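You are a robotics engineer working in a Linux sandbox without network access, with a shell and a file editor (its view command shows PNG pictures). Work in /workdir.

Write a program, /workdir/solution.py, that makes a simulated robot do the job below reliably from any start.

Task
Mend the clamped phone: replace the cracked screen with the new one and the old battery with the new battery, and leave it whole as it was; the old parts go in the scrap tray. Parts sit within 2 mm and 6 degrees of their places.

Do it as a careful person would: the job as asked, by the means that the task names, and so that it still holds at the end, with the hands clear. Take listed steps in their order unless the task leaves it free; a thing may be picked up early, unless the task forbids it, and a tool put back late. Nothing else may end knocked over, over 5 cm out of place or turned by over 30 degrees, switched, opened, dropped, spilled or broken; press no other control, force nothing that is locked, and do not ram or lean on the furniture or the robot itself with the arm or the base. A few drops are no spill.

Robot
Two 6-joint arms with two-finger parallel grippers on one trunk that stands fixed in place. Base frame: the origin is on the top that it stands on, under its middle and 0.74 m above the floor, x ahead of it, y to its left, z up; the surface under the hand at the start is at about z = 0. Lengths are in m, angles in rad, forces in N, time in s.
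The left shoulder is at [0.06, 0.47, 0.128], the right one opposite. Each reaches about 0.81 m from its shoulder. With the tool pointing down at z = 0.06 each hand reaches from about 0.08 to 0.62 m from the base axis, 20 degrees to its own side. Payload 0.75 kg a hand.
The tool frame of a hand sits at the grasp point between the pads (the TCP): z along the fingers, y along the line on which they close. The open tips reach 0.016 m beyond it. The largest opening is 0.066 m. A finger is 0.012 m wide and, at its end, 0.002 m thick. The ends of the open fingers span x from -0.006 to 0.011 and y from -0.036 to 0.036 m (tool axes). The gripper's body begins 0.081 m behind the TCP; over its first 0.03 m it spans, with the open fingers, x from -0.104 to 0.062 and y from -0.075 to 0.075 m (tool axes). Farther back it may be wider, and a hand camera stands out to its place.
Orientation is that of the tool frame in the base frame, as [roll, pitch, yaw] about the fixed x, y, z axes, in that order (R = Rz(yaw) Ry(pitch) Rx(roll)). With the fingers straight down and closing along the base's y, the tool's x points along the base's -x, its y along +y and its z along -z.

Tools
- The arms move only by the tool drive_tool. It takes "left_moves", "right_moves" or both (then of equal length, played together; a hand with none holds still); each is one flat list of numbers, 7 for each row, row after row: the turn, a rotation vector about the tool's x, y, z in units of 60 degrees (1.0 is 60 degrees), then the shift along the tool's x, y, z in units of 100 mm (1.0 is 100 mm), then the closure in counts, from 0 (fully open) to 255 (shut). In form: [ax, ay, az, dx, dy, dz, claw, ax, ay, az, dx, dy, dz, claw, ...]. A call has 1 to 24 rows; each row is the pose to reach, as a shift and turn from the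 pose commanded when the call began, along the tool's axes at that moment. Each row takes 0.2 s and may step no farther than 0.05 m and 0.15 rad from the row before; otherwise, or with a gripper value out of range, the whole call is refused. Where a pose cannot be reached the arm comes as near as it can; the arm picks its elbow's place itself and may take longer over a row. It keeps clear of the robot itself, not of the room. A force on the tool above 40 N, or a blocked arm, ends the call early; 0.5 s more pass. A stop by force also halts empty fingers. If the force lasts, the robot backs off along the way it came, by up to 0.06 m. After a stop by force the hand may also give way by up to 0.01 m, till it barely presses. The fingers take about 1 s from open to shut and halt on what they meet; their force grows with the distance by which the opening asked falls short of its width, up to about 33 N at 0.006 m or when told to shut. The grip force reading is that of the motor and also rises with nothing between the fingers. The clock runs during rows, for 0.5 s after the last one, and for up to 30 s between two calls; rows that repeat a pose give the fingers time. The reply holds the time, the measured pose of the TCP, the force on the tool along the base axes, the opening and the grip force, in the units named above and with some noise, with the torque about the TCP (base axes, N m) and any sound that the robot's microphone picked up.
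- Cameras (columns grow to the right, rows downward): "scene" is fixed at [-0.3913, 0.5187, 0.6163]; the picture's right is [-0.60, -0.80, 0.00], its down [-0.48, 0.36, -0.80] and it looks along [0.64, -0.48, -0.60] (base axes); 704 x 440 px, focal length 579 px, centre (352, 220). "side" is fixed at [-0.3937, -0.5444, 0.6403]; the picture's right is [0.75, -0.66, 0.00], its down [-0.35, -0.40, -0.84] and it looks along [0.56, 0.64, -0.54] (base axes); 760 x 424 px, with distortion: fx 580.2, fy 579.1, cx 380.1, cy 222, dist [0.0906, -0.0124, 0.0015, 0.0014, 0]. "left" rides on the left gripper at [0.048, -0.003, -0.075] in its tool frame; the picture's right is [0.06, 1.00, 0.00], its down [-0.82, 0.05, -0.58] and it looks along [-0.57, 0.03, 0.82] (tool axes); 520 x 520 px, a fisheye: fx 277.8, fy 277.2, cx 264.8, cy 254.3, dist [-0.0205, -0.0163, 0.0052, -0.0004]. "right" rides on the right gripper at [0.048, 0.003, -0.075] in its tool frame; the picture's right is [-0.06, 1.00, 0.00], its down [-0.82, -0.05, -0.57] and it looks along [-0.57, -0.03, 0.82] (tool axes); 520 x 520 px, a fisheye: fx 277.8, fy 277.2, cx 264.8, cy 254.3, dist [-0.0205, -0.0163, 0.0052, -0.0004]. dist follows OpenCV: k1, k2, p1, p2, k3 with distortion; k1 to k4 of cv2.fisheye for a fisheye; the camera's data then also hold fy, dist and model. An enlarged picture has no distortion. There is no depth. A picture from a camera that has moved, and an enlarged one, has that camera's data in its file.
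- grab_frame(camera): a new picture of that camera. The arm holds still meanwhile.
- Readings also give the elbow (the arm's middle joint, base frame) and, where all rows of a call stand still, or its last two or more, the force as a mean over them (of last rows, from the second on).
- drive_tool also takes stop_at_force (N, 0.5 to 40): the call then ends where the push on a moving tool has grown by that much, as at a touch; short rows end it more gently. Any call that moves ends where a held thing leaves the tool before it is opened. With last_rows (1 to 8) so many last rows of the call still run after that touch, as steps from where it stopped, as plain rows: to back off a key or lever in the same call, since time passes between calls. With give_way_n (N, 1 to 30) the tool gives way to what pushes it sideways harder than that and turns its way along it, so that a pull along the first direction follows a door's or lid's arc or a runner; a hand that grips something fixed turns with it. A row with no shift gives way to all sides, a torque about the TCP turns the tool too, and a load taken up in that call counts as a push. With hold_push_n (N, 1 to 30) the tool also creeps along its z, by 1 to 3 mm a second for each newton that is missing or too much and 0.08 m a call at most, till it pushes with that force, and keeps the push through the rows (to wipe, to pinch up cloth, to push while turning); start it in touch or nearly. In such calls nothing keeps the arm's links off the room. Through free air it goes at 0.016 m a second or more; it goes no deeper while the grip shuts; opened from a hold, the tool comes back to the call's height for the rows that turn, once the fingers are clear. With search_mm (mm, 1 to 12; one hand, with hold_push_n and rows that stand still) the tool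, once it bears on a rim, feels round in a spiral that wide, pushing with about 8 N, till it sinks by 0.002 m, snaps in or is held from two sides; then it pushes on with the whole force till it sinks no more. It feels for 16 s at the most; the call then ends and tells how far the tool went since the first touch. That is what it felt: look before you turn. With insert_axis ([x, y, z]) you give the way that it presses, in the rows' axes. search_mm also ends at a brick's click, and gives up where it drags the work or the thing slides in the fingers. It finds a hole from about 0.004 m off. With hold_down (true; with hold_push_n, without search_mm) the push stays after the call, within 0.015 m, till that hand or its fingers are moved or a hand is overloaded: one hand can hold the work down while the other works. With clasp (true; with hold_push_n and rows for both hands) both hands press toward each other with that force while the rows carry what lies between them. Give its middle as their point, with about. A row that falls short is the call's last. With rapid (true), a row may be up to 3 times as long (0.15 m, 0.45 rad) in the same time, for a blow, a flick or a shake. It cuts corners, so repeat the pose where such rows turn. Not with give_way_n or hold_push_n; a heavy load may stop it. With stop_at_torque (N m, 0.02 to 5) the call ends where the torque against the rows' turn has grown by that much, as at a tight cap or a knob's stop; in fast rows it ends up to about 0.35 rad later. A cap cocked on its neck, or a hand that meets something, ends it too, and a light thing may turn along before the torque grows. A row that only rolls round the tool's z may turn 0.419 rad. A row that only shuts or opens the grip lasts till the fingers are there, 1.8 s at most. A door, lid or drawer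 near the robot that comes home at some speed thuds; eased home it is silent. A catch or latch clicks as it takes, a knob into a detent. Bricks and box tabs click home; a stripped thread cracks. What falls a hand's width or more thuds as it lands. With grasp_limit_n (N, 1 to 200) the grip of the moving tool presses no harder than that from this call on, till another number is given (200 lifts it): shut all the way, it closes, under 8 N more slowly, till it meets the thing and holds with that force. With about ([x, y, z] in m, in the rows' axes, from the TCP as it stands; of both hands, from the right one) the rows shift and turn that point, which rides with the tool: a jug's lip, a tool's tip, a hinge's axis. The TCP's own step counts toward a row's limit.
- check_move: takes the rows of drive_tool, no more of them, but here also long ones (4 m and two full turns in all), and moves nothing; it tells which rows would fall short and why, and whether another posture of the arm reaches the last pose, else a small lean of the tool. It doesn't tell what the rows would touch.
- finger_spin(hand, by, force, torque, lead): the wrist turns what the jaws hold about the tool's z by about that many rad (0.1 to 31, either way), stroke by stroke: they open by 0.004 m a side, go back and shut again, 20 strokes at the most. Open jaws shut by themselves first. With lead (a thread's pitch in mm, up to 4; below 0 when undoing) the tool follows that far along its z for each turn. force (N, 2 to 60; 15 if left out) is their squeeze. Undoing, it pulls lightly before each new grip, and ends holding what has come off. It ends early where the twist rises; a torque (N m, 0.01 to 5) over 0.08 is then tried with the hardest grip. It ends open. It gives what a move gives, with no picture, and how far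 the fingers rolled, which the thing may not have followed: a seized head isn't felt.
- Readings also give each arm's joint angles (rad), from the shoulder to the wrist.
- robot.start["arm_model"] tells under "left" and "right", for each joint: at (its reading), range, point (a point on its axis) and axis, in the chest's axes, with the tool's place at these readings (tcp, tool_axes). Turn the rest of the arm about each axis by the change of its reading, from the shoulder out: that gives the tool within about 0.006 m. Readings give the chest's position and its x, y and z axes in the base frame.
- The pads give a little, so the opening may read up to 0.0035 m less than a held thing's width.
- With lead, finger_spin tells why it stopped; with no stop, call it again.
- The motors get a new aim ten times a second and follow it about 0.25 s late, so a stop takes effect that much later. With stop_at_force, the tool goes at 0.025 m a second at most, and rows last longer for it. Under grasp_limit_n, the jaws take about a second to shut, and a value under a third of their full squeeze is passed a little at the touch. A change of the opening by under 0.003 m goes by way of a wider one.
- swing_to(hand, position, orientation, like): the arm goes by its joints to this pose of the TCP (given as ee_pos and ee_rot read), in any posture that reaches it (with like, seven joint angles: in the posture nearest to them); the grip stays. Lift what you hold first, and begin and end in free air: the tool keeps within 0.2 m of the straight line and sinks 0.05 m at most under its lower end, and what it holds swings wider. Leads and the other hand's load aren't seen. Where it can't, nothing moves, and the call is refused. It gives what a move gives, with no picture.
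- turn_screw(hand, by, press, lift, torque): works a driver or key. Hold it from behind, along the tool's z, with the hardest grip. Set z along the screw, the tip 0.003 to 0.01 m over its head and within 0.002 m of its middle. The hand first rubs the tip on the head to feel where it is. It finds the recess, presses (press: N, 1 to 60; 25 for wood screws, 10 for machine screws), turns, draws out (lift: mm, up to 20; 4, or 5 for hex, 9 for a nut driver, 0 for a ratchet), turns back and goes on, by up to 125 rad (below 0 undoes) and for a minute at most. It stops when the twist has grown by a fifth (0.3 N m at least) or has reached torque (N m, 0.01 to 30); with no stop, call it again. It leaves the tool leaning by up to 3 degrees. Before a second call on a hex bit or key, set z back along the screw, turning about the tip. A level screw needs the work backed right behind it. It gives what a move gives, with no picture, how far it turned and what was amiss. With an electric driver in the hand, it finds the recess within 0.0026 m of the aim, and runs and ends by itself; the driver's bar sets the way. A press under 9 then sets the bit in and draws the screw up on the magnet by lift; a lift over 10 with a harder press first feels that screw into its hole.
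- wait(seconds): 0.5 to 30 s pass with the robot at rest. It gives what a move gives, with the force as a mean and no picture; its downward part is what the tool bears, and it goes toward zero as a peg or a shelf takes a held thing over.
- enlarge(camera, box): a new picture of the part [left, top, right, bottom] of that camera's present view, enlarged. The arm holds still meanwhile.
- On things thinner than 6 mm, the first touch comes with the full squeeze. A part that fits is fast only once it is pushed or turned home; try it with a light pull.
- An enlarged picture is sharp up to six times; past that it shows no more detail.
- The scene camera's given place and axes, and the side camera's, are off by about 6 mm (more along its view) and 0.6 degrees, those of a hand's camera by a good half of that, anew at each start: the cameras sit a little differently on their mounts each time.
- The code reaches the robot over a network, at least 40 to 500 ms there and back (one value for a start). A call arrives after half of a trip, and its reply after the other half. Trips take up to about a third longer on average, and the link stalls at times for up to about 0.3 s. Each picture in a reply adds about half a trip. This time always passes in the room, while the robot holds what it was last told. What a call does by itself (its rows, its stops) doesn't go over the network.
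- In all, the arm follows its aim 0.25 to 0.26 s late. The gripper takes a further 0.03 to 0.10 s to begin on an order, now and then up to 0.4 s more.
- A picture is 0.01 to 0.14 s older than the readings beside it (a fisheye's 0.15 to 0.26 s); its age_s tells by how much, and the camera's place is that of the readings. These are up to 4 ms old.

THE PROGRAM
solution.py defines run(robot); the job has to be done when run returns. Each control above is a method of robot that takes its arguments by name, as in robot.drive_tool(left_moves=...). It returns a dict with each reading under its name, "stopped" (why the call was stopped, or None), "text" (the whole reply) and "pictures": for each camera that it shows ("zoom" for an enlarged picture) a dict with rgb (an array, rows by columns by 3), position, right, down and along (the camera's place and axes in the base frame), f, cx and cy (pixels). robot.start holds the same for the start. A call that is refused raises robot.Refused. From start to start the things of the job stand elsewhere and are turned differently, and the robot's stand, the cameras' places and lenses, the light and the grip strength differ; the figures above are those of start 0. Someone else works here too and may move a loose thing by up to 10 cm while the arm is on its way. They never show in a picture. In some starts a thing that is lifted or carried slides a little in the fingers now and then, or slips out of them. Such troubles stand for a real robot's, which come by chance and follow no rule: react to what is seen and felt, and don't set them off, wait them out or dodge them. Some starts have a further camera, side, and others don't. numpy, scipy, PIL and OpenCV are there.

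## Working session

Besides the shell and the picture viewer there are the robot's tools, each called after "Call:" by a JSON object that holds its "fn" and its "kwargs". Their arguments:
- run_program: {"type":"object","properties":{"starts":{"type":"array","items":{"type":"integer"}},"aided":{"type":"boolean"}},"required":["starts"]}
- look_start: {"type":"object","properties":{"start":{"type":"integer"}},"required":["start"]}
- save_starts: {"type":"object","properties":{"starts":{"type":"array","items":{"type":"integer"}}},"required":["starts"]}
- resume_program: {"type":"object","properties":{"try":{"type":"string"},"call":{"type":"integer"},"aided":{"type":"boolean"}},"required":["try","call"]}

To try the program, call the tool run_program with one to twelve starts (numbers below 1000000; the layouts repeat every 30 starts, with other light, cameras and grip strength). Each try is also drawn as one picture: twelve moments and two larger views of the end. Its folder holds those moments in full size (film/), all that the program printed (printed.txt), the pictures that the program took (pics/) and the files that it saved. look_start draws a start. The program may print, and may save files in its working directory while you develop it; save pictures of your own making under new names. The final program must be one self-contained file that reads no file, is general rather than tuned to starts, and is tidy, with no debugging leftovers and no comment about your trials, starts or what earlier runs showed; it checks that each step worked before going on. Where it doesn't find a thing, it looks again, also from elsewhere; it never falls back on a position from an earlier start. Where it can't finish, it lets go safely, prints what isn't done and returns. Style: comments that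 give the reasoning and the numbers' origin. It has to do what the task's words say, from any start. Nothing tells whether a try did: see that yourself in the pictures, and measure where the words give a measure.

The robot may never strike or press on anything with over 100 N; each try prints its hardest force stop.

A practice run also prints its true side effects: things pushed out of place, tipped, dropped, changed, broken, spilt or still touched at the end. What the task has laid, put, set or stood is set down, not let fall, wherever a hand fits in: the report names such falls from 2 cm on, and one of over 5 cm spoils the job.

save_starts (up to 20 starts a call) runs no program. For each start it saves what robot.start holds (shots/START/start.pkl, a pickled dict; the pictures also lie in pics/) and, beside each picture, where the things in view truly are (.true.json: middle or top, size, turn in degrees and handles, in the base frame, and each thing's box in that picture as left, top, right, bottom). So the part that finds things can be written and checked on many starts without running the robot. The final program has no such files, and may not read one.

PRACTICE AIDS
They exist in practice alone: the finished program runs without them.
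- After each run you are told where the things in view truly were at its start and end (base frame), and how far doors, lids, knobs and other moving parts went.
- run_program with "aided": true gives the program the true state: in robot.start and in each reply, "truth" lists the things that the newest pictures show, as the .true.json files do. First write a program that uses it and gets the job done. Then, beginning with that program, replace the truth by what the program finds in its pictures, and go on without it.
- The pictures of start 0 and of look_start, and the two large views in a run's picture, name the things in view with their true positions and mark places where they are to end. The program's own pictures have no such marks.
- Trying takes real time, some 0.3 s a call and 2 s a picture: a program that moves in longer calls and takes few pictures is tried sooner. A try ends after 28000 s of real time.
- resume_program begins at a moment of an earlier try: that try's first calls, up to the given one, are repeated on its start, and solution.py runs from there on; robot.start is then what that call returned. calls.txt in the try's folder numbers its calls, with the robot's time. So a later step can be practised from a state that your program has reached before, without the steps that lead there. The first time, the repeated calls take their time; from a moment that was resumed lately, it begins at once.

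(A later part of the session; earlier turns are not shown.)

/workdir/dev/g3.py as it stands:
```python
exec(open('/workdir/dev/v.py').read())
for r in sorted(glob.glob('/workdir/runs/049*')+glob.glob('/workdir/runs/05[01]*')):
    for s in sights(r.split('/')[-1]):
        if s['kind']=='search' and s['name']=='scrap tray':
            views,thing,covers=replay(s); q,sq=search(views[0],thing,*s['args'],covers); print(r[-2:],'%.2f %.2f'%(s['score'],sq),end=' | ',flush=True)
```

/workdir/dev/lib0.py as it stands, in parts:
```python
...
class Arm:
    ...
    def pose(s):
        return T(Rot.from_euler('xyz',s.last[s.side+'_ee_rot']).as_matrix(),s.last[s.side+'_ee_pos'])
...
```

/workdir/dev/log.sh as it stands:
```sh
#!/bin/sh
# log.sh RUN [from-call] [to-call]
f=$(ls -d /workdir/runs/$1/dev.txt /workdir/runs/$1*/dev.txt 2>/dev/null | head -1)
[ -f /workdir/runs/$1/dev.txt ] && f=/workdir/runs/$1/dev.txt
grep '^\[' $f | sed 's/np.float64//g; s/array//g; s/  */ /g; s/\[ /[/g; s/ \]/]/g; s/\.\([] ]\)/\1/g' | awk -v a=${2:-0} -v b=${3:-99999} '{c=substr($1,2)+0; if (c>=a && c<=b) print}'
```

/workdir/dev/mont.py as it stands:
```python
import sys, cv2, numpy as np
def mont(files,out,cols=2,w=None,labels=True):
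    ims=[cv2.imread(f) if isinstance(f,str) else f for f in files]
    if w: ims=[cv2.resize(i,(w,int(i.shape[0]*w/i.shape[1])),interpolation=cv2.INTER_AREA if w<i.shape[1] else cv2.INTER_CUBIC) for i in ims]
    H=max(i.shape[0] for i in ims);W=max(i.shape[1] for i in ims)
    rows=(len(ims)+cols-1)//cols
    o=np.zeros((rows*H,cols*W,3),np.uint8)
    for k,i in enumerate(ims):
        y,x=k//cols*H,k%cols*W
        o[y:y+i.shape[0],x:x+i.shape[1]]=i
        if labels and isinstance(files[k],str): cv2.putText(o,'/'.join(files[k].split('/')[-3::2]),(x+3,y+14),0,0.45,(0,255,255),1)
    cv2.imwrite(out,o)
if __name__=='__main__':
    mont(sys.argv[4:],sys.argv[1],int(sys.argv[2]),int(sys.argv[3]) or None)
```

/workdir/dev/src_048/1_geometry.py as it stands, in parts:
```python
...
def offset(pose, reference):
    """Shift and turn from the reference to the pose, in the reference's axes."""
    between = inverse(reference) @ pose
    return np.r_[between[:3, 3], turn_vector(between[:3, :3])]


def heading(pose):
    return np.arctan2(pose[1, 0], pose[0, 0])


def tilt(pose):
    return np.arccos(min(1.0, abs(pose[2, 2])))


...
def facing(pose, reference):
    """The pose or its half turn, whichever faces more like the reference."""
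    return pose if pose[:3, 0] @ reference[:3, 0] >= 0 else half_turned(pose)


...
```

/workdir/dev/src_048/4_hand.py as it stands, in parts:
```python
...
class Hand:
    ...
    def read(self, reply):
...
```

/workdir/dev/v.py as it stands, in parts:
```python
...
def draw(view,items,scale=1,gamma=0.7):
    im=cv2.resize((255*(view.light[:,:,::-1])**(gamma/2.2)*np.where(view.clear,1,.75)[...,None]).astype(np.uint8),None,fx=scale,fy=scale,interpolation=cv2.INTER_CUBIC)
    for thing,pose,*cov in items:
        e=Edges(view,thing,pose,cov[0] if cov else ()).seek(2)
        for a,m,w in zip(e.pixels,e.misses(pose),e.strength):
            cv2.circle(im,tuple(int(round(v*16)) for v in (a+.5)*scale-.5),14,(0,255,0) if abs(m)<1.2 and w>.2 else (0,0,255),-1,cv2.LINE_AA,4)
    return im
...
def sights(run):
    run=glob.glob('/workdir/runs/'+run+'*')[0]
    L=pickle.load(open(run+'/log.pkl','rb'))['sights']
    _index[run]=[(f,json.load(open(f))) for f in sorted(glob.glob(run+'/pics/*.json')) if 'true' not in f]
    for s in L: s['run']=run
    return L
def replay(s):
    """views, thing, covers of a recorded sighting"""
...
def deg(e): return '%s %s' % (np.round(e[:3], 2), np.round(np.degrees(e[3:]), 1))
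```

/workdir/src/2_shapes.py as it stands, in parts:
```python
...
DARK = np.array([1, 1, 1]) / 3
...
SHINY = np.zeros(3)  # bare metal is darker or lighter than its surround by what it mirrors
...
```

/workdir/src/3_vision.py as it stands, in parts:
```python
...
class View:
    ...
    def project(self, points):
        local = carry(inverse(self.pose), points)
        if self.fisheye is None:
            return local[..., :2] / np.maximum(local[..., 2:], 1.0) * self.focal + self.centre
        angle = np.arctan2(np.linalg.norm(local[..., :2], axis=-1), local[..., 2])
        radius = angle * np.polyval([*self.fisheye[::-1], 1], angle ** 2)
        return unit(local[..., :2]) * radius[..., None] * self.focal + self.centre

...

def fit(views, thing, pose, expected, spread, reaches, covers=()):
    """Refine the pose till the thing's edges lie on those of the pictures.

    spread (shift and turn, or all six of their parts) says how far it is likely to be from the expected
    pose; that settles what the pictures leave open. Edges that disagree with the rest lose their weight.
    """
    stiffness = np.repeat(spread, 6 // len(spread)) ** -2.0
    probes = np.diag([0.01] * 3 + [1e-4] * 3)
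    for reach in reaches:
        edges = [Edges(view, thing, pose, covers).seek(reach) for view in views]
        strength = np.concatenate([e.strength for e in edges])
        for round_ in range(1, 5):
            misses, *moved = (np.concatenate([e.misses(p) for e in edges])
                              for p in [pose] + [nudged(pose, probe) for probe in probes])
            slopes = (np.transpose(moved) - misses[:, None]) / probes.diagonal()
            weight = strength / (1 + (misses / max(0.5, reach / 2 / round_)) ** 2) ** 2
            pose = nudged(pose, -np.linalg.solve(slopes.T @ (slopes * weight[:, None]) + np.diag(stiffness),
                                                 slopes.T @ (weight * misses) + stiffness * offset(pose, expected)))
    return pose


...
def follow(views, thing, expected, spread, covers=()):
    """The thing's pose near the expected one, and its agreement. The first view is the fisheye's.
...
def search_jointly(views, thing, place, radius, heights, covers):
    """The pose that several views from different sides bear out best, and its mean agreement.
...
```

Call:
{"fn": "run_program", "kwargs": {"starts": [61,62,63,64,65,66,67,68], "aided": true}}

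```text
start 61: the program ran to its end; ended at 3261 s after 1532 calls; force stops 0; side effects: none; picture: runs/052_start61/film.png
truly, at the start (base frame, m): new battery middle [0.304, 0.269, 0.014], turned -92.0 degrees; new screen middle [0.416, 0.3, 0.003], turned 94.0 degrees; cracked screen middle [0.243, 0.01, 0.027], turned -90.0 degrees; scrap top [0.268, -0.235, 0.004], turned -90.0 degrees; parts board middle [0.383, 0.01, 0.006], turned -90.0 degrees; scrap tray middle [0.268, -0.235, 0.012], turned -90.0 degrees; leaflet middle [0.566, 0.015, 0.133], turned -91.0 degrees; parts board middle [0.262, 0.271, 0.006], turned -92.0 degrees; earpiece middle [0.275, 0.52, 0.007], turned -90.0 degrees; key mat middle [0.211, 0.525, 0.015], turned -90.0 degrees
truly, at the end (base frame, m): new battery middle [0.243, 0.006, 0.023], turned -90.0 degrees; connector bracket middle [0.221, 0.123, 0.002], turned 90.0 degrees; coil plate middle [0.146, -0.047, 0.002], turned -90.0 degrees; new screen middle [0.416, 0.3, 0.003], turned 94.0 degrees; cracked screen middle [0.247, -0.231, 0.007], turned -90.0 degrees; old battery middle [0.304, -0.226, 0.006], turned -90.0 degrees; scrap top [0.268, -0.235, 0.004], turned -90.0 degrees; parts board middle [0.262, 0.271, 0.006], turned -92.0 degrees; scrap tray middle [0.268, -0.235, 0.012], turned -90.0 degrees; key mat middle [0.211, 0.525, 0.015], turned -90.0 degrees; front shell middle [0.336, 0.565, 0.011], turned -90.0 degrees; parts board middle [0.273, 0.565, 0.006], turned -90.0 degrees; small display middle [0.211, 0.61, 0.014], turned -90.0 degrees; parts board middle [0.383, 0.01, 0.006], turned -90.0 degrees; leaflet middle [0.566, 0.015, 0.133], turned -91.0 degrees
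Trying again: the cracked screen has left the fingers.
Trying again: the coil plate has left the fingers.
Trying again: the coil plate is nowhere to be seen.
Trying again: the coil plate is nowhere to be seen.
Trying again: the coil plate is nowhere to be seen.
Trying again: the coil plate is nowhere to be seen.
Trying again: the coil plate is nowhere to be seen.
Trying again: the coil plate is nowhere to be seen.
Trying again: the coil plate is nowhere to be seen.
Trying again: the coil plate is nowhere to be seen.
Trying again: the coil plate is nowhere to be seen.
Trying again: the coil plate is nowhere to be seen.
Trying again: the bracket has left the fingers.
Trying again: the old battery has left the fingers.
Trying again: the new battery has left the fingers.
Trying again: the bracket has left the fingers.
Trying again: the bracket is not where it was.
Trying again: the bracket is not where it was.
Trying again: the bracket is not where it was.
Trying again: the bracket is not where it was.
Trying again: the bracket is not where it was.
Trying again: the bracket is not where it was.
Trying again: the bracket is not where it was.
Trying again: the bracket is not where it was.
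Trying again: the bracket is not where it was.
Trying again: the bracket is not where it was.
Trying again: the bracket is not where it was.
Not done: put back the bracket; put back the coil plate; put on the new screen; see that the old parts are still in the tray.
1532 END cpu 1225

start 62: the program ran to its end; ended at 1325 s after 858 calls; force stops 0; side effects: none; picture: runs/052_start62/film.png
truly, at the start (base frame, m): new battery middle [0.281, 0.222, 0.014], turned -89.0 degrees; new screen middle [0.102, 0.219, 0.006], turned -156.0 degrees; cracked screen middle [0.193, -0.04, 0.027], turned -90.0 degrees; scrap top [0.218, -0.285, 0.004], turned -90.0 degrees; parts board middle [0.333, -0.04, 0.006], turned -90.0 degrees; leaflet middle [0.5, 0.005, 0.133], turned -90.0 degrees; parts board middle [0.239, 0.223, 0.006], turned -89.0 degrees; scrap tray middle [0.218, -0.285, 0.012], turned -90.0 degrees; earpiece middle [0.225, 0.47, 0.007], turned -90.0 degrees; key mat middle [0.161, 0.475, 0.015], turned -90.0 degrees; front shell middle [0.286, 0.515, 0.011], turned -90.0 degrees
truly, at the end (base frame, m): new battery middle [0.193, -0.044, 0.023], turned -90.0 degrees; new screen middle [0.193, -0.04, 0.027], turned -90.0 degrees; cracked screen middle [0.198, -0.28, 0.007], turned -90.0 degrees; old battery middle [0.255, -0.277, 0.006], turned -91.0 degrees; scrap top [0.218, -0.285, 0.004], turned -90.0 degrees; scrap tray middle [0.218, -0.285, 0.012], turned -90.0 degrees; parts board middle [0.239, 0.223, 0.006], turned -89.0 degrees; front shell middle [0.286, 0.515, 0.011], turned -90.0 degrees; key mat middle [0.161, 0.475, 0.015], turned -90.0 degrees; parts board middle [0.223, 0.515, 0.006], turned -90.0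 degrees; parts board middle [0.333, -0.04, 0.006], turned -90.0 degrees; leaflet middle [0.5, 0.005, 0.133], turned -90.0 degrees; leaflet middle [0.467, 0.72, 0.133], turned -90.0 degrees
Trying again: the cracked screen has left the fingers.
Trying again: the coil plate has left the fingers.
Trying again: the bracket has left the fingers.
Trying again: the old battery has left the fingers.
Trying again: the new battery has left the fingers.
Trying again: the bracket has left the fingers.
Trying again: the coil plate has left the fingers.
Trying again: the new screen has left the fingers.
The phone is mended.
858 END cpu 83

start 63: the program ran to its end; ended at 1913 s after 1052 calls; force stops 0; side effects: none; picture: runs/052_start63/film.png
truly, at the start (base frame, m): new battery middle [0.35, 0.26, 0.014], turned -117.0 degrees; new screen middle [0.172, 0.058, 0.003], turned 156.0 degrees; cracked screen middle [0.293, 0.01, 0.027], turned -90.0 degrees; scrap top [0.318, -0.235, 0.004], turned -90.0 degrees; parts board middle [0.433, 0.01, 0.006], turned -90.0 degrees; scrap tray middle [0.318, -0.235, 0.012], turned -90.0 degrees; parts board middle [0.314, 0.28, 0.006], turned -117.0 degrees; leaflet middle [0.62, 0.007, 0.133], turned -92.0 degrees; earpiece middle [0.325, 0.52, 0.007], turned -90.0 degrees; key mat middle [0.261, 0.525, 0.015], turned -90.0 degrees
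truly, at the end (base frame, m): new battery middle [0.293, 0.005, 0.023], turned -90.0 degrees; new screen middle [0.293, 0.01, 0.027], turned -90.0 degrees; cracked screen middle [0.298, -0.233, 0.007], turned -90.0 degrees; old battery middle [0.356, -0.23, 0.006], turned -90.0 degrees; scrap top [0.318, -0.235, 0.004], turned -90.0 degrees; parts board middle [0.314, 0.28, 0.006], turned -117.0 degrees; scrap tray middle [0.318, -0.235, 0.012], turned -90.0 degrees; key mat middle [0.261, 0.525, 0.015], turned -90.0 degrees; parts board middle [0.323, 0.565, 0.006], turned -90.0 degrees; front shell middle [0.386, 0.565, 0.011], turned -90.0 degrees; display window middle [0.325, 0.605, 0.013], turned -90.0 degrees; small display middle [0.261, 0.61, 0.014], turned -90.0 degrees; parts board middle [0.433, 0.01, 0.006], turned -90.0 degrees
Trying again: the cracked screen has left the fingers.
Trying again: the coil plate has left the fingers.
Trying again: the coil plate is not where it was.
Trying again: the bracket has left the fingers.
Trying again: the old battery has left the fingers.
Trying again: the new battery has left the fingers.
Trying again: the new battery lies 2.0 mm off its place.
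Trying again: the bracket has left the fingers.
Trying again: the coil plate has left the fingers.
Trying again: the new screen has left the fingers.
The phone is mended.
1052 END cpu 156

start 64: the program ran to its end; ended at 1285 s after 856 calls; force stops 0; side effects: none; picture: runs/052_start64/film.png
truly, at the start (base frame, m): new battery middle [0.347, 0.314, 0.014], turned -101.0 degrees; new screen middle [0.202, 0.262, 0.006], turned 168.0 degrees; cracked screen middle [0.293, 0.06, 0.027], turned -90.0 degrees; scrap top [0.318, -0.185, 0.004], turned -90.0 degrees; scrap tray middle [0.318, -0.185, 0.012], turned -90.0 degrees; parts board middle [0.433, 0.06, 0.006], turned -90.0 degrees; parts board middle [0.307, 0.323, 0.006], turned -101.0 degrees; leaflet middle [0.608, 0.116, 0.133], turned -91.0 degrees; earpiece middle [0.325, 0.57, 0.007], turned -90.0 degrees; key mat middle [0.261, 0.575, 0.015], turned -90.0 degrees; front shell middle [0.386, 0.615, 0.011], turned -90.0 degrees; parts board middle [0.323, 0.615, 0.006], turned -90.0 degrees
truly, at the end (base frame, m): new battery middle [0.293, 0.056, 0.023], turned -90.0 degrees; new screen middle [0.293, 0.06, 0.027], turned -90.0 degrees; cracked screen middle [0.299, -0.185, 0.007], turned -90.0 degrees; old battery middle [0.356, -0.181, 0.006], turned -90.0 degrees; scrap top [0.318, -0.185, 0.004], turned -90.0 degrees; parts board middle [0.307, 0.323, 0.006], turned -101.0 degrees; scrap tray middle [0.318, -0.185, 0.012], turned -90.0 degrees; key mat middle [0.261, 0.575, 0.015], turned -90.0 degrees; earpiece middle [0.325, 0.57, 0.007], turned -90.0 degrees; parts board middle [0.323, 0.615, 0.006], turned -90.0 degrees; front shell middle [0.386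, 0.615, 0.011], turned -90.0 degrees; parts board middle [0.433, 0.06, 0.006], turned -90.0 degrees; display window middle [0.325, 0.655, 0.013], turned -90.0 degrees; small display middle [0.261, 0.66, 0.014], turned -90.0 degrees; leaflet middle [0.608, 0.116, 0.133], turned -91.0 degrees
Trying again: the cracked screen has left the fingers.
Trying again: the coil plate has left the fingers.
Trying again: the bracket has left the fingers.
Trying again: the old battery has left the fingers.
Trying again: the new battery has left the fingers.
Trying again: the bracket has left the fingers.
Trying again: the coil plate has left the fingers.
Trying again: the new screen has left the fingers.
The phone is mended.
856 END cpu 150

start 65: the program ran to its end; ended at 1455 s after 671 calls; force stops 0; side effects: none; picture: runs/052_start65/film.png
truly, at the start (base frame, m): new battery middle [0.258, 0.192, 0.014], turned -90.0 degrees; new screen middle [0.101, 0.057, 0.005], turned -99.0 degrees; cracked screen middle [0.293, -0.04, 0.027], turned -90.0 degrees; scrap top [0.318, -0.285, 0.004], turned -90.0 degrees; scrap tray middle [0.318, -0.285, 0.012], turned -90.0 degrees; parts board middle [0.217, 0.194, 0.006], turned -90.0 degrees; parts board middle [0.433, -0.04, 0.006], turned -90.0 degrees; leaflet middle [0.625, -0.04, 0.133], turned -87.0 degrees; earpiece middle [0.325, 0.47, 0.007], turned -90.0 degrees; key mat middle [0.261, 0.475, 0.015], turned -90.0 degrees
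truly, at the end (base frame, m): new battery middle [0.258, 0.192, 0.014], turned -90.0 degrees; connector bracket middle [0.293, -0.005, 0.025], turned -90.0 degrees; coil plate middle [0.234, -0.062, 0.006], turned -89.0 degrees; new screen middle [0.101, 0.057, 0.005], turned -99.0 degrees; cracked screen middle [0.296, -0.285, 0.007], turned -90.0 degrees; old battery middle [0.293, -0.045, 0.023], turned -90.0 degrees; scrap top [0.318, -0.285, 0.004], turned -90.0 degrees; scrap tray middle [0.318, -0.285, 0.012], turned -90.0 degrees; key mat middle [0.261, 0.475, 0.015], turned -90.0 degrees; earpiece middle [0.325, 0.47, 0.007], turned -90.0 degrees; parts board middle [0.217, 0.194, 0.006], turned -90.0 degrees; parts board middle [0.323, 0.515, 0.006], turned -90.0 degrees; front shell middle [0.386, 0.515, 0.011], turned -90.0 degrees; display window middle [0.325, 0.555, 0.013], turned -90.0 degrees; small display middle [0.261, 0.56, 0.014], turned -90.0 degrees; parts board middle [0.433, -0.04, 0.006], turned -90.0 degrees
Trying again: the cracked screen has left the fingers.
Trying again: the coil plate has left the fingers.
Trying again: the coil plate is nowhere to be seen.
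Trying again: the coil plate is nowhere to be seen.
Trying again: the coil plate is nowhere to be seen.
Trying again: the coil plate is nowhere to be seen.
Trying again: the coil plate is nowhere to be seen.
Trying again: the coil plate is nowhere to be seen.
Trying again: the coil plate is nowhere to be seen.
Trying again: the coil plate is nowhere to be seen.
Trying again: the coil plate is nowhere to be seen.
Trying again: the coil plate is nowhere to be seen.
Trying again: the coil plate is nowhere to be seen.
Not done: take out the coil plate; take out the bracket; scrap the old battery; put in the new battery; put back the bracket; put back the coil plate; put on the new screen; see that the old parts are still in the tray.
671 END cpu 490

start 66: the program ran to its end; ended at 2442 s after 1180 calls; force stops 0; side effects: none; picture: runs/052_start66/film.png
truly, at the start (base frame, m): new battery middle [0.225, 0.257, 0.014], turned -113.0 degrees; new screen middle [0.068, 0.24, 0.006], turned -31.0 degrees; cracked screen middle [0.243, 0.06, 0.027], turned -90.0 degrees; scrap top [0.268, -0.185, 0.004], turned -90.0 degrees; parts board middle [0.383, 0.06, 0.006], turned -90.0 degrees; leaflet middle [0.555, 0.031, 0.133], turned -91.0 degrees; scrap tray middle [0.268, -0.185, 0.012], turned -90.0 degrees; parts board middle [0.186, 0.275, 0.006], turned -113.0 degrees
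truly, at the end (base frame, m): new battery middle [0.243, 0.055, 0.023], turned -90.0 degrees; connector bracket middle [0.17, 0.066, 0.002], turned -88.0 degrees; coil plate middle [0.138, 0.107, 0.002], turned -90.0 degrees; new screen middle [0.068, 0.24, 0.006], turned -31.0 degrees; cracked screen middle [0.247, -0.182, 0.007], turned -90.0 degrees; old battery middle [0.305, -0.177, 0.006], turned -91.0 degrees; scrap top [0.269, -0.184, 0.004], turned -90.0 degrees; parts board middle [0.186, 0.275, 0.006], turned -113.0 degrees; scrap tray middle [0.269, -0.184, 0.012], turned -90.0 degrees; earpiece middle [0.275, 0.57, 0.007], turned -90.0 degrees; key mat middle [0.211, 0.575, 0.015], turned -90.0 degrees; front shell middle [0.336, 0.615, 0.011], turned -90.0 degrees; parts board middle [0.273, 0.615, 0.006], turned -90.0 degrees; parts board middle [0.383, 0.06, 0.006], turned -90.0 degrees; display window middle [0.275, 0.655, 0.013], turned -90.0 degrees; small display middle [0.211, 0.66, 0.014], turned -90.0 degrees
Trying again: the cracked screen has left the fingers.
Trying again: the coil plate has left the fingers.
Trying again: the bracket has left the fingers.
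Trying again: the old battery has left the fingers.
Trying again: the new battery has left the fingers.
Trying again: the bracket has left the fingers.
Trying again: the bracket is nowhere to be seen.
Trying again: the bracket is nowhere to be seen.
Trying again: the bracket is not where it was.
Trying again: the bracket is not where it was.
Trying again: the bracket is not where it was.
Trying again: the bracket is not where it was.
Trying again: the bracket is nowhere to be seen.
Trying again: the bracket is not where it was.
Trying again: the bracket is not where it was.
Trying again: the bracket is not where it was.
Trying again: the bracket is not where it was.
Not done: put back the bracket; put back the coil plate; put on the new screen; see that the old parts are still in the tray.
1180 END cpu 881

start 67: the program ran to its end; ended at 1200 s after 765 calls; force stops 0; side effects: none; picture: runs/052_start67/film.png
truly, at the start (base frame, m): new battery middle [0.227, 0.228, 0.014], turned -126.0 degrees; new screen middle [0.392, 0.195, 0.005], turned 96.0 degrees; cracked screen middle [0.243, 0.01, 0.027], turned -90.0 degrees; scrap top [0.268, -0.235, 0.004], turned -90.0 degrees; parts board middle [0.381, 0.011, 0.006], turned -89.0 degrees; parts board middle [0.194, 0.254, 0.006], turned -126.0 degrees; scrap tray middle [0.268, -0.235, 0.012], turned -90.0 degrees; leaflet middle [0.565, -0.014, 0.133], turned -93.0 degrees; earpiece middle [0.275, 0.52, 0.007], turned -90.0 degrees; key mat middle [0.211, 0.525, 0.015], turned -90.0 degrees
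truly, at the end (base frame, m): new battery middle [0.243, 0.005, 0.023], turned -90.0 degrees; connector bracket middle [0.18, 0.061, 0.002], turned 78.0 degrees; coil plate middle [0.147, -0.059, 0.002], turned -90.0 degrees; new screen middle [0.392, 0.195, 0.005], turned 96.0 degrees; cracked screen middle [0.246, -0.233, 0.007], turned -90.0 degrees; old battery middle [0.303, -0.227, 0.006], turned -90.0 degrees; scrap top [0.268, -0.235, 0.004], turned -90.0 degrees; scrap tray middle [0.268, -0.235, 0.012], turned -90.0 degrees; parts board middle [0.194, 0.254, 0.006], turned -126.0 degrees; key mat middle [0.211, 0.525, 0.015], turned -90.0 degrees; front shell middle [0.336, 0.565, 0.011], turned -90.0 degrees; parts board middle [0.273, 0.565, 0.006], turned -90.0 degrees; display window middle [0.275, 0.605, 0.013], turned -90.0 degrees; small display middle [0.211, 0.61, 0.014], turned -90.0 degrees; parts board middle [0.381, 0.011, 0.006], turned -89.0 degrees
Trying again: the cracked screen has left the fingers.
Trying again: the coil plate has left the fingers.
Trying again: the bracket has left the fingers.
Trying again: the old battery has left the fingers.
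Trying again: the new battery has left the fingers.
Trying again: the bracket has left the fingers.
Trying again: the bracket is not where it was.
Trying again: the bracket is not where it was.
Trying again: the bracket is not where it was.
Trying again: the bracket is not where it was.
Trying again: a place is out of the arm's reach.
Trying again: no hand can take the bracket where it lies.
Trying again: no hand can take the bracket where it lies.
Trying again: no hand can take the bracket where it lies.
Trying again: no hand can take the bracket where it lies.
Trying again: no hand can take the bracket where it lies.
Trying again: no hand can take the bracket where it lies.
Not done: put back the bracket; put back the coil plate; put on the new screen; see that the old parts are still in the tray.
765 END cpu 240

start 68: the program ran to its end; ended at 1373 s after 879 calls; force stops 0; side effects: none; picture: runs/052_start68/film.png
truly, at the start (base frame, m): new battery middle [0.342, 0.246, 0.014], turned -81.0 degrees; new screen middle [0.314, 0.14, 0.009], turned 13.0 degrees; cracked screen middle [0.293, 0.01, 0.027], turned -90.0 degrees; scrap top [0.318, -0.235, 0.004], turned -90.0 degrees; parts board middle [0.3, 0.24, 0.006], turned -81.0 degrees; parts board middle [0.433, 0.01, 0.006], turned -90.0 degrees; scrap tray middle [0.318, -0.235, 0.012], turned -90.0 degrees; leaflet middle [0.603, 0.002, 0.133], turned -88.0 degrees; earpiece middle [0.325, 0.52, 0.007], turned -90.0 degrees; key mat middle [0.261, 0.525, 0.015], turned -90.0 degrees
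truly, at the end (base frame, m): new battery middle [0.293, 0.006, 0.023], turned -90.0 degrees; new screen middle [0.293, 0.01, 0.027], turned -90.0 degrees; cracked screen middle [0.3, -0.236, 0.007], turned -90.0 degrees; old battery middle [0.355, -0.23, 0.006], turned -90.0 degrees; scrap top [0.318, -0.235, 0.004], turned -90.0 degrees; parts board middle [0.3, 0.24, 0.006], turned -81.0 degrees; scrap tray middle [0.318, -0.235, 0.012], turned -90.0 degrees; key mat middle [0.261, 0.525, 0.015], turned -90.0 degrees; parts board middle [0.323, 0.565, 0.006], turned -90.0 degrees; parts board middle [0.433, 0.01, 0.006], turned -90.0 degrees
Trying again: the cracked screen has left the fingers.
114 STOPPED stopped in row 10 (right hand): the held thing left the tool; the commanded pose is now the measured one
Trying again: the cracked screen has left the fingers.
Trying again: the coil plate has left the fingers.
Trying again: the bracket has left the fingers.
Trying again: the old battery has left the fingers.
Trying again: the new battery has left the fingers.
Trying again: the bracket has left the fingers.
Trying again: the coil plate has left the fingers.
Trying again: the new screen has left the fingers.
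The phone is mended.
879 END cpu 111
```

```bash
cd /workdir; for s in 61 65 66 67; do echo == $s; dev/log.sh 052_start$s | grep 'FORCED\|JOINT\|TROUBLE' | cut -c1-170 | awk '/FORCED/{n=0} {n++; if(n<=9) print}' | grep -A8 'FORCED coil\|FORCED brack'; done
```

```text
== 61
[179 267.1] FORCED coil plate [-15 -2 78]
[180 267.9] !!!! TROUBLE the coil plate has left the fingers
[198 291.2] JOINT coil plate 0.56 (([229.7, -13.5, 28.2]), (91.4), (1.5)) [[0.234, -0.005, 0.027], -91.0, 2]
[227 374.5] !!!! TROUBLE the coil plate is nowhere to be seen
[242 399.0] JOINT coil plate 0.54 (([229.7, -13.5, 28.3]), (106.5), (1.9)) [[0.234, -0.005, 0.027], -91.0, 2]
[271 480.7] !!!! TROUBLE the coil plate is nowhere to be seen
[287 508.4] JOINT coil plate 0.55 (([229.7, -13.5, 28.2]), (104.8), (1.4)) [[0.234, -0.005, 0.027], -91.0, 2]
[313 587.3] !!!! TROUBLE the coil plate is nowhere to be seen
[330 614.2] JOINT coil plate 0.55 (([229.7, -13.6, 28.4]), (106.5), (3.4)) [[0.234, -0.005, 0.027], -91.0, 2]
[713 1470.5] FORCED bracket [-9 47 75]
[714 1471.2] !!!! TROUBLE the bracket has left the fingers
[731 1494.5] JOINT bracket 1.00 (([235.7, 46.5, 26.5]), (0.1), (3.8)) [[0.24, 0.055, 0.025], -90.0, 0]
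[805 1589.8] FORCED old battery [13 -17 79]
[806 1590.6] !!!! TROUBLE the old battery has left the fingers
[822 1612.2] JOINT old battery 0.88 (([236.6, -12.2, 25.9]), (-0.5), (6.9)) [[0.241, 0.002, 0.025], -90.0, 0]
[899 1715.8] FORCED new battery [21 60 66]
[900 1716.5] !!!! TROUBLE the new battery has left the fingers
[917 1740.1] JOINT new battery 0.85 (([280.5, 93.3, 10.6]), (21.5), (14.8)) [[0.282, 0.108, 0.01], -70.0, 14]
[1015 1856.0] FORCED bracket [-19 80 65]
[1016 1856.8] !!!! TROUBLE the bracket has left the fingers
[1033 1880.8] JOINT bracket 0.50 (([240.5, 61.2, 27.3]), (151.8), (3.1)) [[0.221, 0.123, 0.002], 90.0, 180]
[1046 1922.0] JOINT bracket 0.82 (([252.7, 16.5, 38.1]), (90.0), (6.7)) [[0.221, 0.123, 0.002], 90.0, 180]
[1051 1949.3] !!!! TROUBLE the bracket is not where it was
[1066 1967.6] JOINT bracket 0.87 (([253.8, 12.2, 24]), (89.6), (6.2)) [[0.221, 0.123, 0.002], 90.0, 180]
[1073 1993.7] !!!! TROUBLE the bracket is not where it was
[1088 2011.9] JOINT bracket 0.49 (([222.6, -42 , 27.9]), (21.3), (18.4)) [[0.221, 0.123, 0.002], 90.0, 180]
[1119 2110.3] JOINT bracket 0.52 (([294.3, -258.9, 13.3]), (-0.2), (8.2)) [[0.221, 0.123, 0.002], 90.0, 180]
== 65
[171 268.0] FORCED coil plate [-45 -16 74]
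[172 268.8] !!!! TROUBLE the coil plate has left the fingers
[190 292.7] JOINT coil plate 0.31 (([288.7, 25.9, 38.3]), (70.4), (57.1)) [[0.234, -0.062, 0.006], -89.0, 170]
[217 374.1] !!!! TROUBLE the coil plate is nowhere to be seen
[240 407.5] JOINT coil plate 0.26 (([312.8, -75 , 26.5]), (27.3), (4.4)) [[0.234, -0.062, 0.006], -89.0, 170]
[268 491.8] !!!! TROUBLE the coil plate is nowhere to be seen
[283 517.9] JOINT coil plate 0.20 (([310.8, -75.6, 24.8]), (28.2), (16.0)) [[0.234, -0.062, 0.006], -89.0, 170]
[309 595.3] !!!! TROUBLE the coil plate is nowhere to be seen
[324 621.2] JOINT coil plate 0.29 (([311.7, -76.5, 28.6]), (28.2), (10.4)) [[0.234, -0.062, 0.006], -89.0, 170]
== 66
[190 292.3] FORCED coil plate [-59 10 71]
[191 293.1] !!!! TROUBLE the coil plate has left the fingers
[206 313.8] JOINT coil plate 0.84 (([199.2, 75.1, 15.2]), (-0.0), (36.1)) [[0.201, 0.076, 0.014], -90.0, 36]
[254 389.9] JOINT coil plate 1.00 (([137.6, 106 , 3.7]), (0.1), (0.7)) [[0.138, 0.107, 0.002], -90.0, 0]
[288 433.3] FORCED bracket [-32 5 68]
[289 434.1] !!!! TROUBLE the bracket has left the fingers
[305 456.8] JOINT bracket 1.00 (([220.1, 81.9, 26]), (1.2), (10.6)) [[0.221, 0.083, 0.025], -89.0, 11]
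[383 561.6] FORCED old battery [11 -25 78]
[384 562.4] !!!! TROUBLE the old battery has left the fingers
[404 594.5] JOINT old battery 0.85 (([241.5, 42 , 27.8]), (0.3), (3.0)) [[0.242, 0.05, 0.026], -90.0, 4]
[486 724.9] FORCED new battery [-16 142 64]
[487 725.6] !!!! TROUBLE the new battery has left the fingers
[503 748.3] JOINT new battery 0.96 (([231.2, 223.1, 11.7]), (-25.7), (8.1)) [[0.235, 0.23, 0.012], -116.0, 16]
[601 860.9] FORCED bracket [-30 7 75]
[602 861.7] !!!! TROUBLE the bracket has left the fingers
[620 886.0] JOINT bracket 0.54 (([246.2, 116.1, 27.8]), (155.2), (7.5)) [[0.17, 0.066, 0.002], -88.0, 180]
[658 1002.4] JOINT bracket 0.48 (([217.9, 9.7, 29.9]), (77.4), (24.9)) [[0.17, 0.066, 0.002], -88.0, 180]
[658 1002.4] !!!! TROUBLE the bracket is nowhere to be seen
[672 1042.5] JOINT bracket 0.45 (([262.8, 68.9, 26.1]), (123.5), (6.6)) [[0.17, 0.066, 0.002], -88.0, 180]
[693 1113.1] JOINT bracket 0.49 (([245.4, 70 , 26.1]), (106.2), (6.3)) [[0.17, 0.066, 0.002], -88.0, 180]
[715 1184.7] JOINT bracket 0.53 (([302.6, -216.9, 8.5]), (168.1), (3.7)) [[0.17, 0.066, 0.002], -88.0, 180]
[715 1184.7] !!!! TROUBLE the bracket is nowhere to be seen
== 67
[172 256.5] FORCED coil plate [-19 -5 79]
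[173 257.3] !!!! TROUBLE the coil plate has left the fingers
[195 285.2] JOINT coil plate 0.90 (([240.5, -4 , 27.4]), (0.5), (4.0)) [[0.243, -0.001, 0.026], -90.0, 0]
[286 407.8] FORCED bracket [-58 57 73]
[287 408.6] !!!! TROUBLE the bracket has left the fingers
[303 430.7] JOINT bracket 0.97 (([191.8, 76.8, 6.9]), (110.6), (12.9)) [[0.194, 0.079, 0.006], -160.0, 14]
[389 543.9] FORCED old battery [37 -142 73]
[390 544.7] !!!! TROUBLE the old battery has left the fingers
[406 567.9] JOINT old battery 0.96 (([267.1, -136.9, 22]), (1.2), (23.7)) [[0.271, -0.127, 0.018], -90.0, 25]
[487 673.4] FORCED new battery [-15 166 67]
[488 674.2] !!!! TROUBLE the new battery has left the fingers
[505 697.9] JOINT new battery 0.99 (([226.5, 169 , 9.1]), (-39.5), (4.4)) [[0.232, 0.176, 0.007], -129.0, 0]
[592 798.9] FORCED bracket [-14 37 68]
[593 799.7] !!!! TROUBLE the bracket has left the fingers
[609 821.1] JOINT bracket 0.43 (([243.5, 64.7, 25.3]), (155.0), (10.6)) [[0.18, 0.061, 0.002], 78.0, 180]
[623 866.8] JOINT bracket 0.42 (([368.8, 116.1, 15.6]), (85.0), (30.0)) [[0.18, 0.061, 0.002], 78.0, 180]
[638 916.7] JOINT bracket 0.63 (([481.4, 176.3, -0.4]), (72.3), (45.3)) [[0.18, 0.061, 0.002], 78.0, 180]
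[645 949.1] !!!! TROUBLE the bracket is not where it was
[660 970.8] JOINT bracket 0.66 (([491.2, 141.4, 5]), (96.8), (49.2)) [[0.18, 0.061, 0.002], 78.0, 180]
[665 995.9] !!!! TROUBLE the bracket is not where it was
[678 1011.9] JOINT bracket 0.80 (([501.3, 127 , 1.7]), (63.7), (44.7)) [[0.18, 0.061, 0.002], 78.0, 180]
```

```bash
cd /workdir; ls runs/052_start61/o0198* runs/052_start61/o1033* runs/052_start61/o1046* runs/052_start65/o0190* runs/052_start66/o0620* runs/052_start67/o0609*; cat > dev/g4.py <<'E'
exec(open('/workdir/dev/v.py').read())
import sys
ims=[]
for run,call in (('052_start61',198),('052_start61',1033),('052_start65',190),('052_start67',609)):
    S=[s for s in sights(run) if s['call']==call and s['kind']=='search']
    seen=set()
    for s in S:
        k=tuple(s['keys'][0][0])
        if k in seen: continue
        seen.add(k); views,thing,covers=replay(s)
        c=views[0].project(1000*np.array(s['truth']['centre']))
        im=draw(views[0],[],1,gamma=.8); x,y=np.clip(c.astype(int),90,429)
        ims.append(cv2.resize(im[y-90:y+90,x-90:x+90],(400,400),interpolation=cv2.INTER_CUBIC))
    while len(ims)%3: ims.append(np.zeros((400,400,3),np.uint8))
cv2.imwrite('/workdir/dev/m1.png',np.vstack([np.hstack(ims[i:i+3]) for i in range(0,len(ims),3)]))
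E
python3 dev/g4.py
```

```text
runs/052_start61/o0198_coil_plate.jpg
runs/052_start61/o1033_bracket.jpg
runs/052_start61/o1046_bracket.jpg
runs/052_start65/o0190_coil_plate.jpg
runs/052_start66/o0620_bracket.jpg
runs/052_start67/o0609_bracket.jpg
```

View /workdir/dev/m1.png

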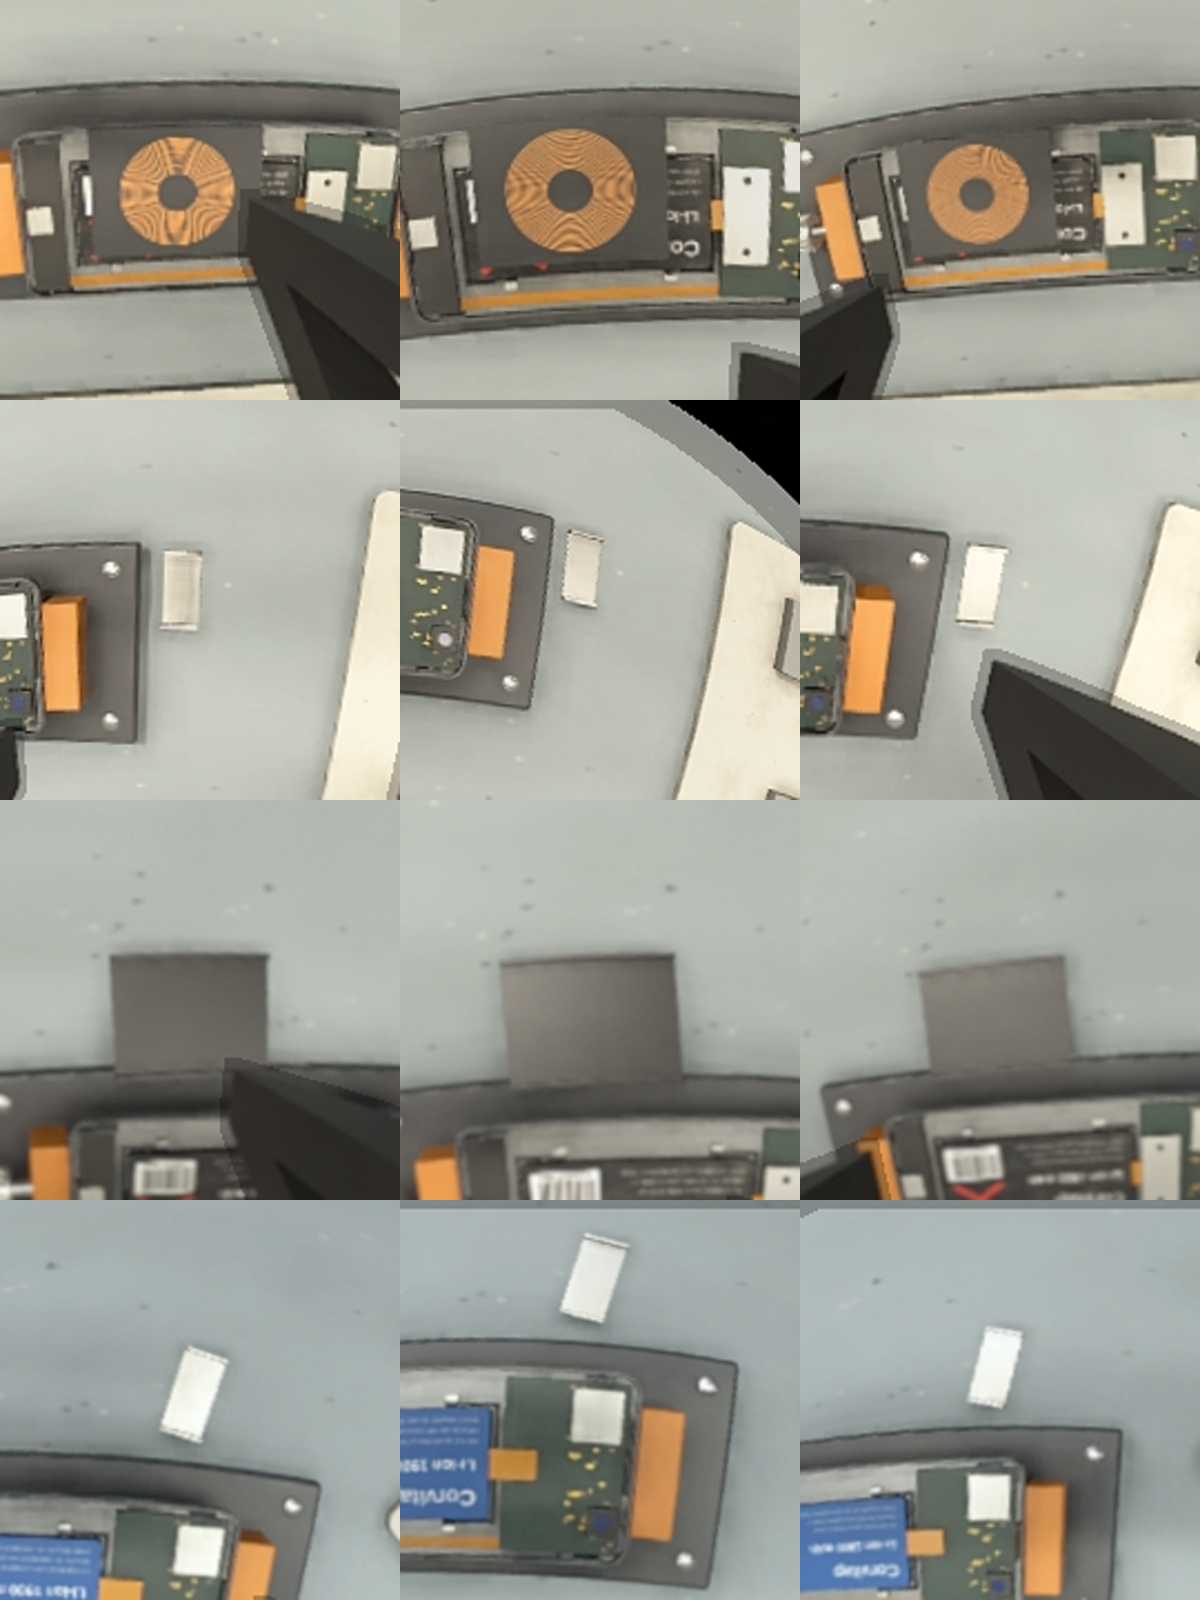

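```bash
cd /workdir; cat > dev/g5.py <<'E'
exec(open('/workdir/dev/v.py').read())
import sys
if sys.argv[1]=='0':
  D=[]
  for r in sorted(glob.glob('/workdir/runs/049*')+glob.glob('/workdir/runs/050*')):
    for s in sights(r.split('/')[-1]):
        if s['kind']!='follow' or s['name']!='coil plate': continue
        views,thing,covers=replay(s)
        p,a=follow(views,thing,s['expected'],s['args'],covers)
        thing.shapes[0].tone=SHINY
        q,b=follow(views,thing,s['expected'],s['args'],covers)
        d=offset(q,p); D.append(np.r_[a,b,d[:3],np.degrees(d[3:])])
  D=np.array(D); print(len(D)); print(D.mean(0)); print(D.std(0)); print(np.percentile(D,[0,1,5,95,99,100],axis=0))
else:
  for r in sorted(glob.glob('/workdir/runs/052*')):
    S=[s for s in sights(r.split('/')[-1]) if s['kind']=='search' and s['name']=='coil plate' and s['args'][1]==130]
    calls=sorted(set(s['call'] for s in S))[:3]
    for c in calls:
        G=[s for s in S if s['call']==c]; seen={}
        for s in G: seen.setdefault(tuple(s['keys'][0][0]),s)
        if len(seen)<3: print(r[-2:],c,'only',len(seen),'%.2f'%G[-1]['score']); continue
        R=[replay(s) for s in seen.values()]; views=[x[0][0] for x in R]; thing,covers=R[0][1:]
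        out=[]
        for tone in (DARK,SHINY):
            thing.shapes[0].tone=tone
            p,a=search_jointly(views,thing,G[0]['args'][0][:2],130,[8,17,28],covers)
            out.append('%.2f %s'%(a,None if p is None else (p[:3,3].round(),round(np.degrees(heading(p))),round(np.degrees(tilt(p))))))
        t=G[0]['truth']; print(r[-2:],c,out,t['centre'],t['yaw'],t['tilt'],flush=True)
E
python3 dev/g5.py 0 > dev/o0.txt & python3 dev/g5.py 1 > dev/o1.txt; wait; cat dev/o0.txt dev/o1.txt
```

```text
265
[ 0.9   0.94  0.    0.01  0.01  0.03  0.01 -0.01]
[0.09 0.05 0.03 0.13 0.28 0.37 0.09 0.12]
[[ 0.62  0.7  -0.22 -0.83 -1.75 -2.56 -0.67 -0.9 ]
 [ 0.64  0.77 -0.04 -0.32 -0.66 -0.72 -0.19 -0.63]
 [ 0.69  0.81 -0.02 -0.05 -0.13 -0.26 -0.04 -0.1 ]
 [ 1.    1.    0.02  0.11  0.29  0.31  0.15  0.09]
 [ 1.    1.    0.16  0.52  1.08  1.52  0.33  0.3 ]
 [ 1.    1.    0.25  1.06  2.26  2.9   0.61  0.48]]
61 198 ['0.56 (array([230., -13.,  28.]), 91, 1)', '0.86 (array([230., -13.,  28.]), 179, 1)'] [0.234, -0.005, 0.027] -91.0 2
61 242 ['0.54 (array([230., -14.,  28.]), 107, 2)', '0.91 (array([230., -14.,  28.]), -1, 0)'] [0.234, -0.005, 0.027] -91.0 2
61 287 ['0.55 (array([230., -14.,  28.]), 105, 1)', '0.91 (array([230., -14.,  28.]), 179, 0)'] [0.234, -0.005, 0.027] -91.0 2
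62 175 only 1 1.00
62 672 only 1 1.00
63 190 ['0.81 (array([282.,  12.,  27.]), -1, 6)', '0.89 (array([282.,  12.,  27.]), -1, 6)'] [0.286, 0.006, 0.026] -90.0 5
63 232 ['0.79 (array([282.,  12.,  27.]), -1, 6)', '0.90 (array([282.,  12.,  27.]), -1, 5)'] [0.286, 0.006, 0.026] -90.0 5
63 294 only 1 1.00
64 212 only 1 0.86
64 690 only 1 0.98
65 190 ['0.31 (array([289.,  26.,  38.]), 70, 57)', '0.19 (array([ 280., -125.,   22.]), 98, 43)'] [0.234, -0.062, 0.006] -89.0 170
65 240 ['0.26 (array([313., -75.,  26.]), 27, 4)', '0.26 (array([ 286., -103.,   25.]), 26, 5)'] [0.234, -0.062, 0.006] -89.0 170
65 283 ['0.20 (array([311., -76.,  25.]), 28, 16)', '0.21 (array([295.,  17.,  27.]), 91, 17)'] [0.234, -0.062, 0.006] -89.0 170
66 206 ['0.84 (array([199.,  75.,  15.]), 0, 36)', '0.90 (array([199.,  75.,  15.]), 0, 36)'] [0.201, 0.076, 0.014] -90.0 36
66 254 only 1 1.00
67 195 only 1 0.91
68 236 only 1 0.83
68 285 only 1 1.00
68 726 only 1 1.00
```

```bash
cd /workdir; cat > dev/g6.py <<'E'
exec(open('/workdir/dev/v.py').read())
D=[]
for r in sorted(glob.glob('/workdir/runs/049*')+glob.glob('/workdir/runs/05[01]*')):
    S=[s for s in sights(r.split('/')[-1]) if s['kind']=='follow' and s['name']=='coil plate']
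    for s in S:
        views,thing,covers=replay(s); cl=[c for c in covers if c.name=='clamp'][0]
        p,a=follow(views,thing,s['expected'],s['args'],covers)
        thing.shapes[0].tone=SHINY
        q,b=follow(views,thing,s['expected'],s['args'],covers)
        if s is S[-1]:
            seat=facing(cl.pose@thing.seat,p); D.append(np.r_[offset(p,seat)*[1,1,1,57,57,57],offset(q,seat)*[1,1,1,57,57,57]])
        d=offset(q,p)
        if abs(d[:3]).max()>.6: print(r[-2:],s['call'],len(s['args']),'%.2f %.2f'%(a,b),offset(p,cl.pose)[:3].round(),'dark',deg(offset(p,s['expected'])),'shiny',deg(offset(q,s['expected'])))
D=np.array(D); print(D.mean(0),D.std(0),sep='\n')
E
python3 dev/g6.py
```

```text
35 364 6 0.89 0.89 [ -0. -12.  47.] dark [-0.01  0.02  0.05] [-0.2 -0.   0.1] shiny [ 0.15 -0.31  0.81] [-0.9 -0.1  0.1]
37 411 6 0.85 0.88 [  1. -11.  46.] dark [-0.07  0.07  0.16] [-0.1 -0.1  0. ] shiny [ 0.08 -0.2   0.8 ] [-0.8 -0.2  0.1]
38 504 2 0.89 0.91 [  0. -11.  27.] dark [-0.28  0.19 -0.26] [ 0.3  0.  -0.1] shiny [-0.19  0.5   0.39] [ 0.6  0.2 -0.2]
41 444 2 0.88 0.94 [  0. -11.  27.] dark [-0.02  0.21 -0.14] [0.2 0.1 0.1] shiny [0.08 0.51 0.53] [ 0.6  0.3 -0.1]
44 126 6 0.74 0.84 [  0. -11.  51.] dark [-0.08 -1.12  2.05] [-2.2 -0.5 -0.6] shiny [ 0.05 -0.29  0.27] [-0.3 -0.2 -0.7]
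55 374 6 0.62 0.70 [ -1. -12.  46.] dark [ 0.   -0.13  0.07] [ 0.1 -0.1  0. ] shiny [-0.22  0.92  2.34] [ 3.   0.5 -0.2]
57 125 6 0.78 0.85 [  0. -12.  50.] dark [0.09 0.05 0.57] [0.5 0.1 0.6] shiny [0.04 0.56 1.75] [ 1.9  0.5 -0.3]
31 143 6 0.78 0.88 [  0. -11.  54.] dark [ 0.02 -0.77  1.7 ] [-1.7  0.2  0.1] shiny [ 0.02 -0.3   0.72] [-0.8 -0.4 -0.7]
33 119 6 0.70 0.77 [ -0. -10.  50.] dark [0.03 0.71 1.84] [ 3.   0.1 -0.1] shiny [ 0.05 -0.03  0.08] [0.4 0.  0.2]
45 396 6 0.94 0.84 [  0. -12.  45.] dark [-0.02  0.03 -0.01] [ 0.  -0.1  0.1] shiny [ 0.23 -0.51  1.39] [-1.3 -0.3  0.2]
48 383 6 0.71 0.82 [ -2. -10.  49.] dark [-0.03  0.14  0.49] [0.7 0.2 0.6] shiny [-0.13  0.64  1.53] [ 1.7  0.5 -0.3]
60 127 6 0.71 0.82 [  0. -10.  49.] dark [0.08 0.17 0.88] [ 1.  -0.3 -0.4] shiny [ 0.06 -0.14  0.19] [0.1 0.  0.1]
60 465 2 0.89 0.90 [ -0. -11.  27.] dark [ 0.09 -0.1   0.04] [ 0.2 -0.   0.1] shiny [0.23 0.35 1.  ] [0.6 0.1 0. ]
[-0.02  0.01  0.12  0.01 -0.07  0.06  0.    0.05  0.25  0.11 -0.06  0.04]
[0.06 0.06 0.1  0.14 0.06 0.11 0.07 0.15 0.26 0.31 0.11 0.12]
```

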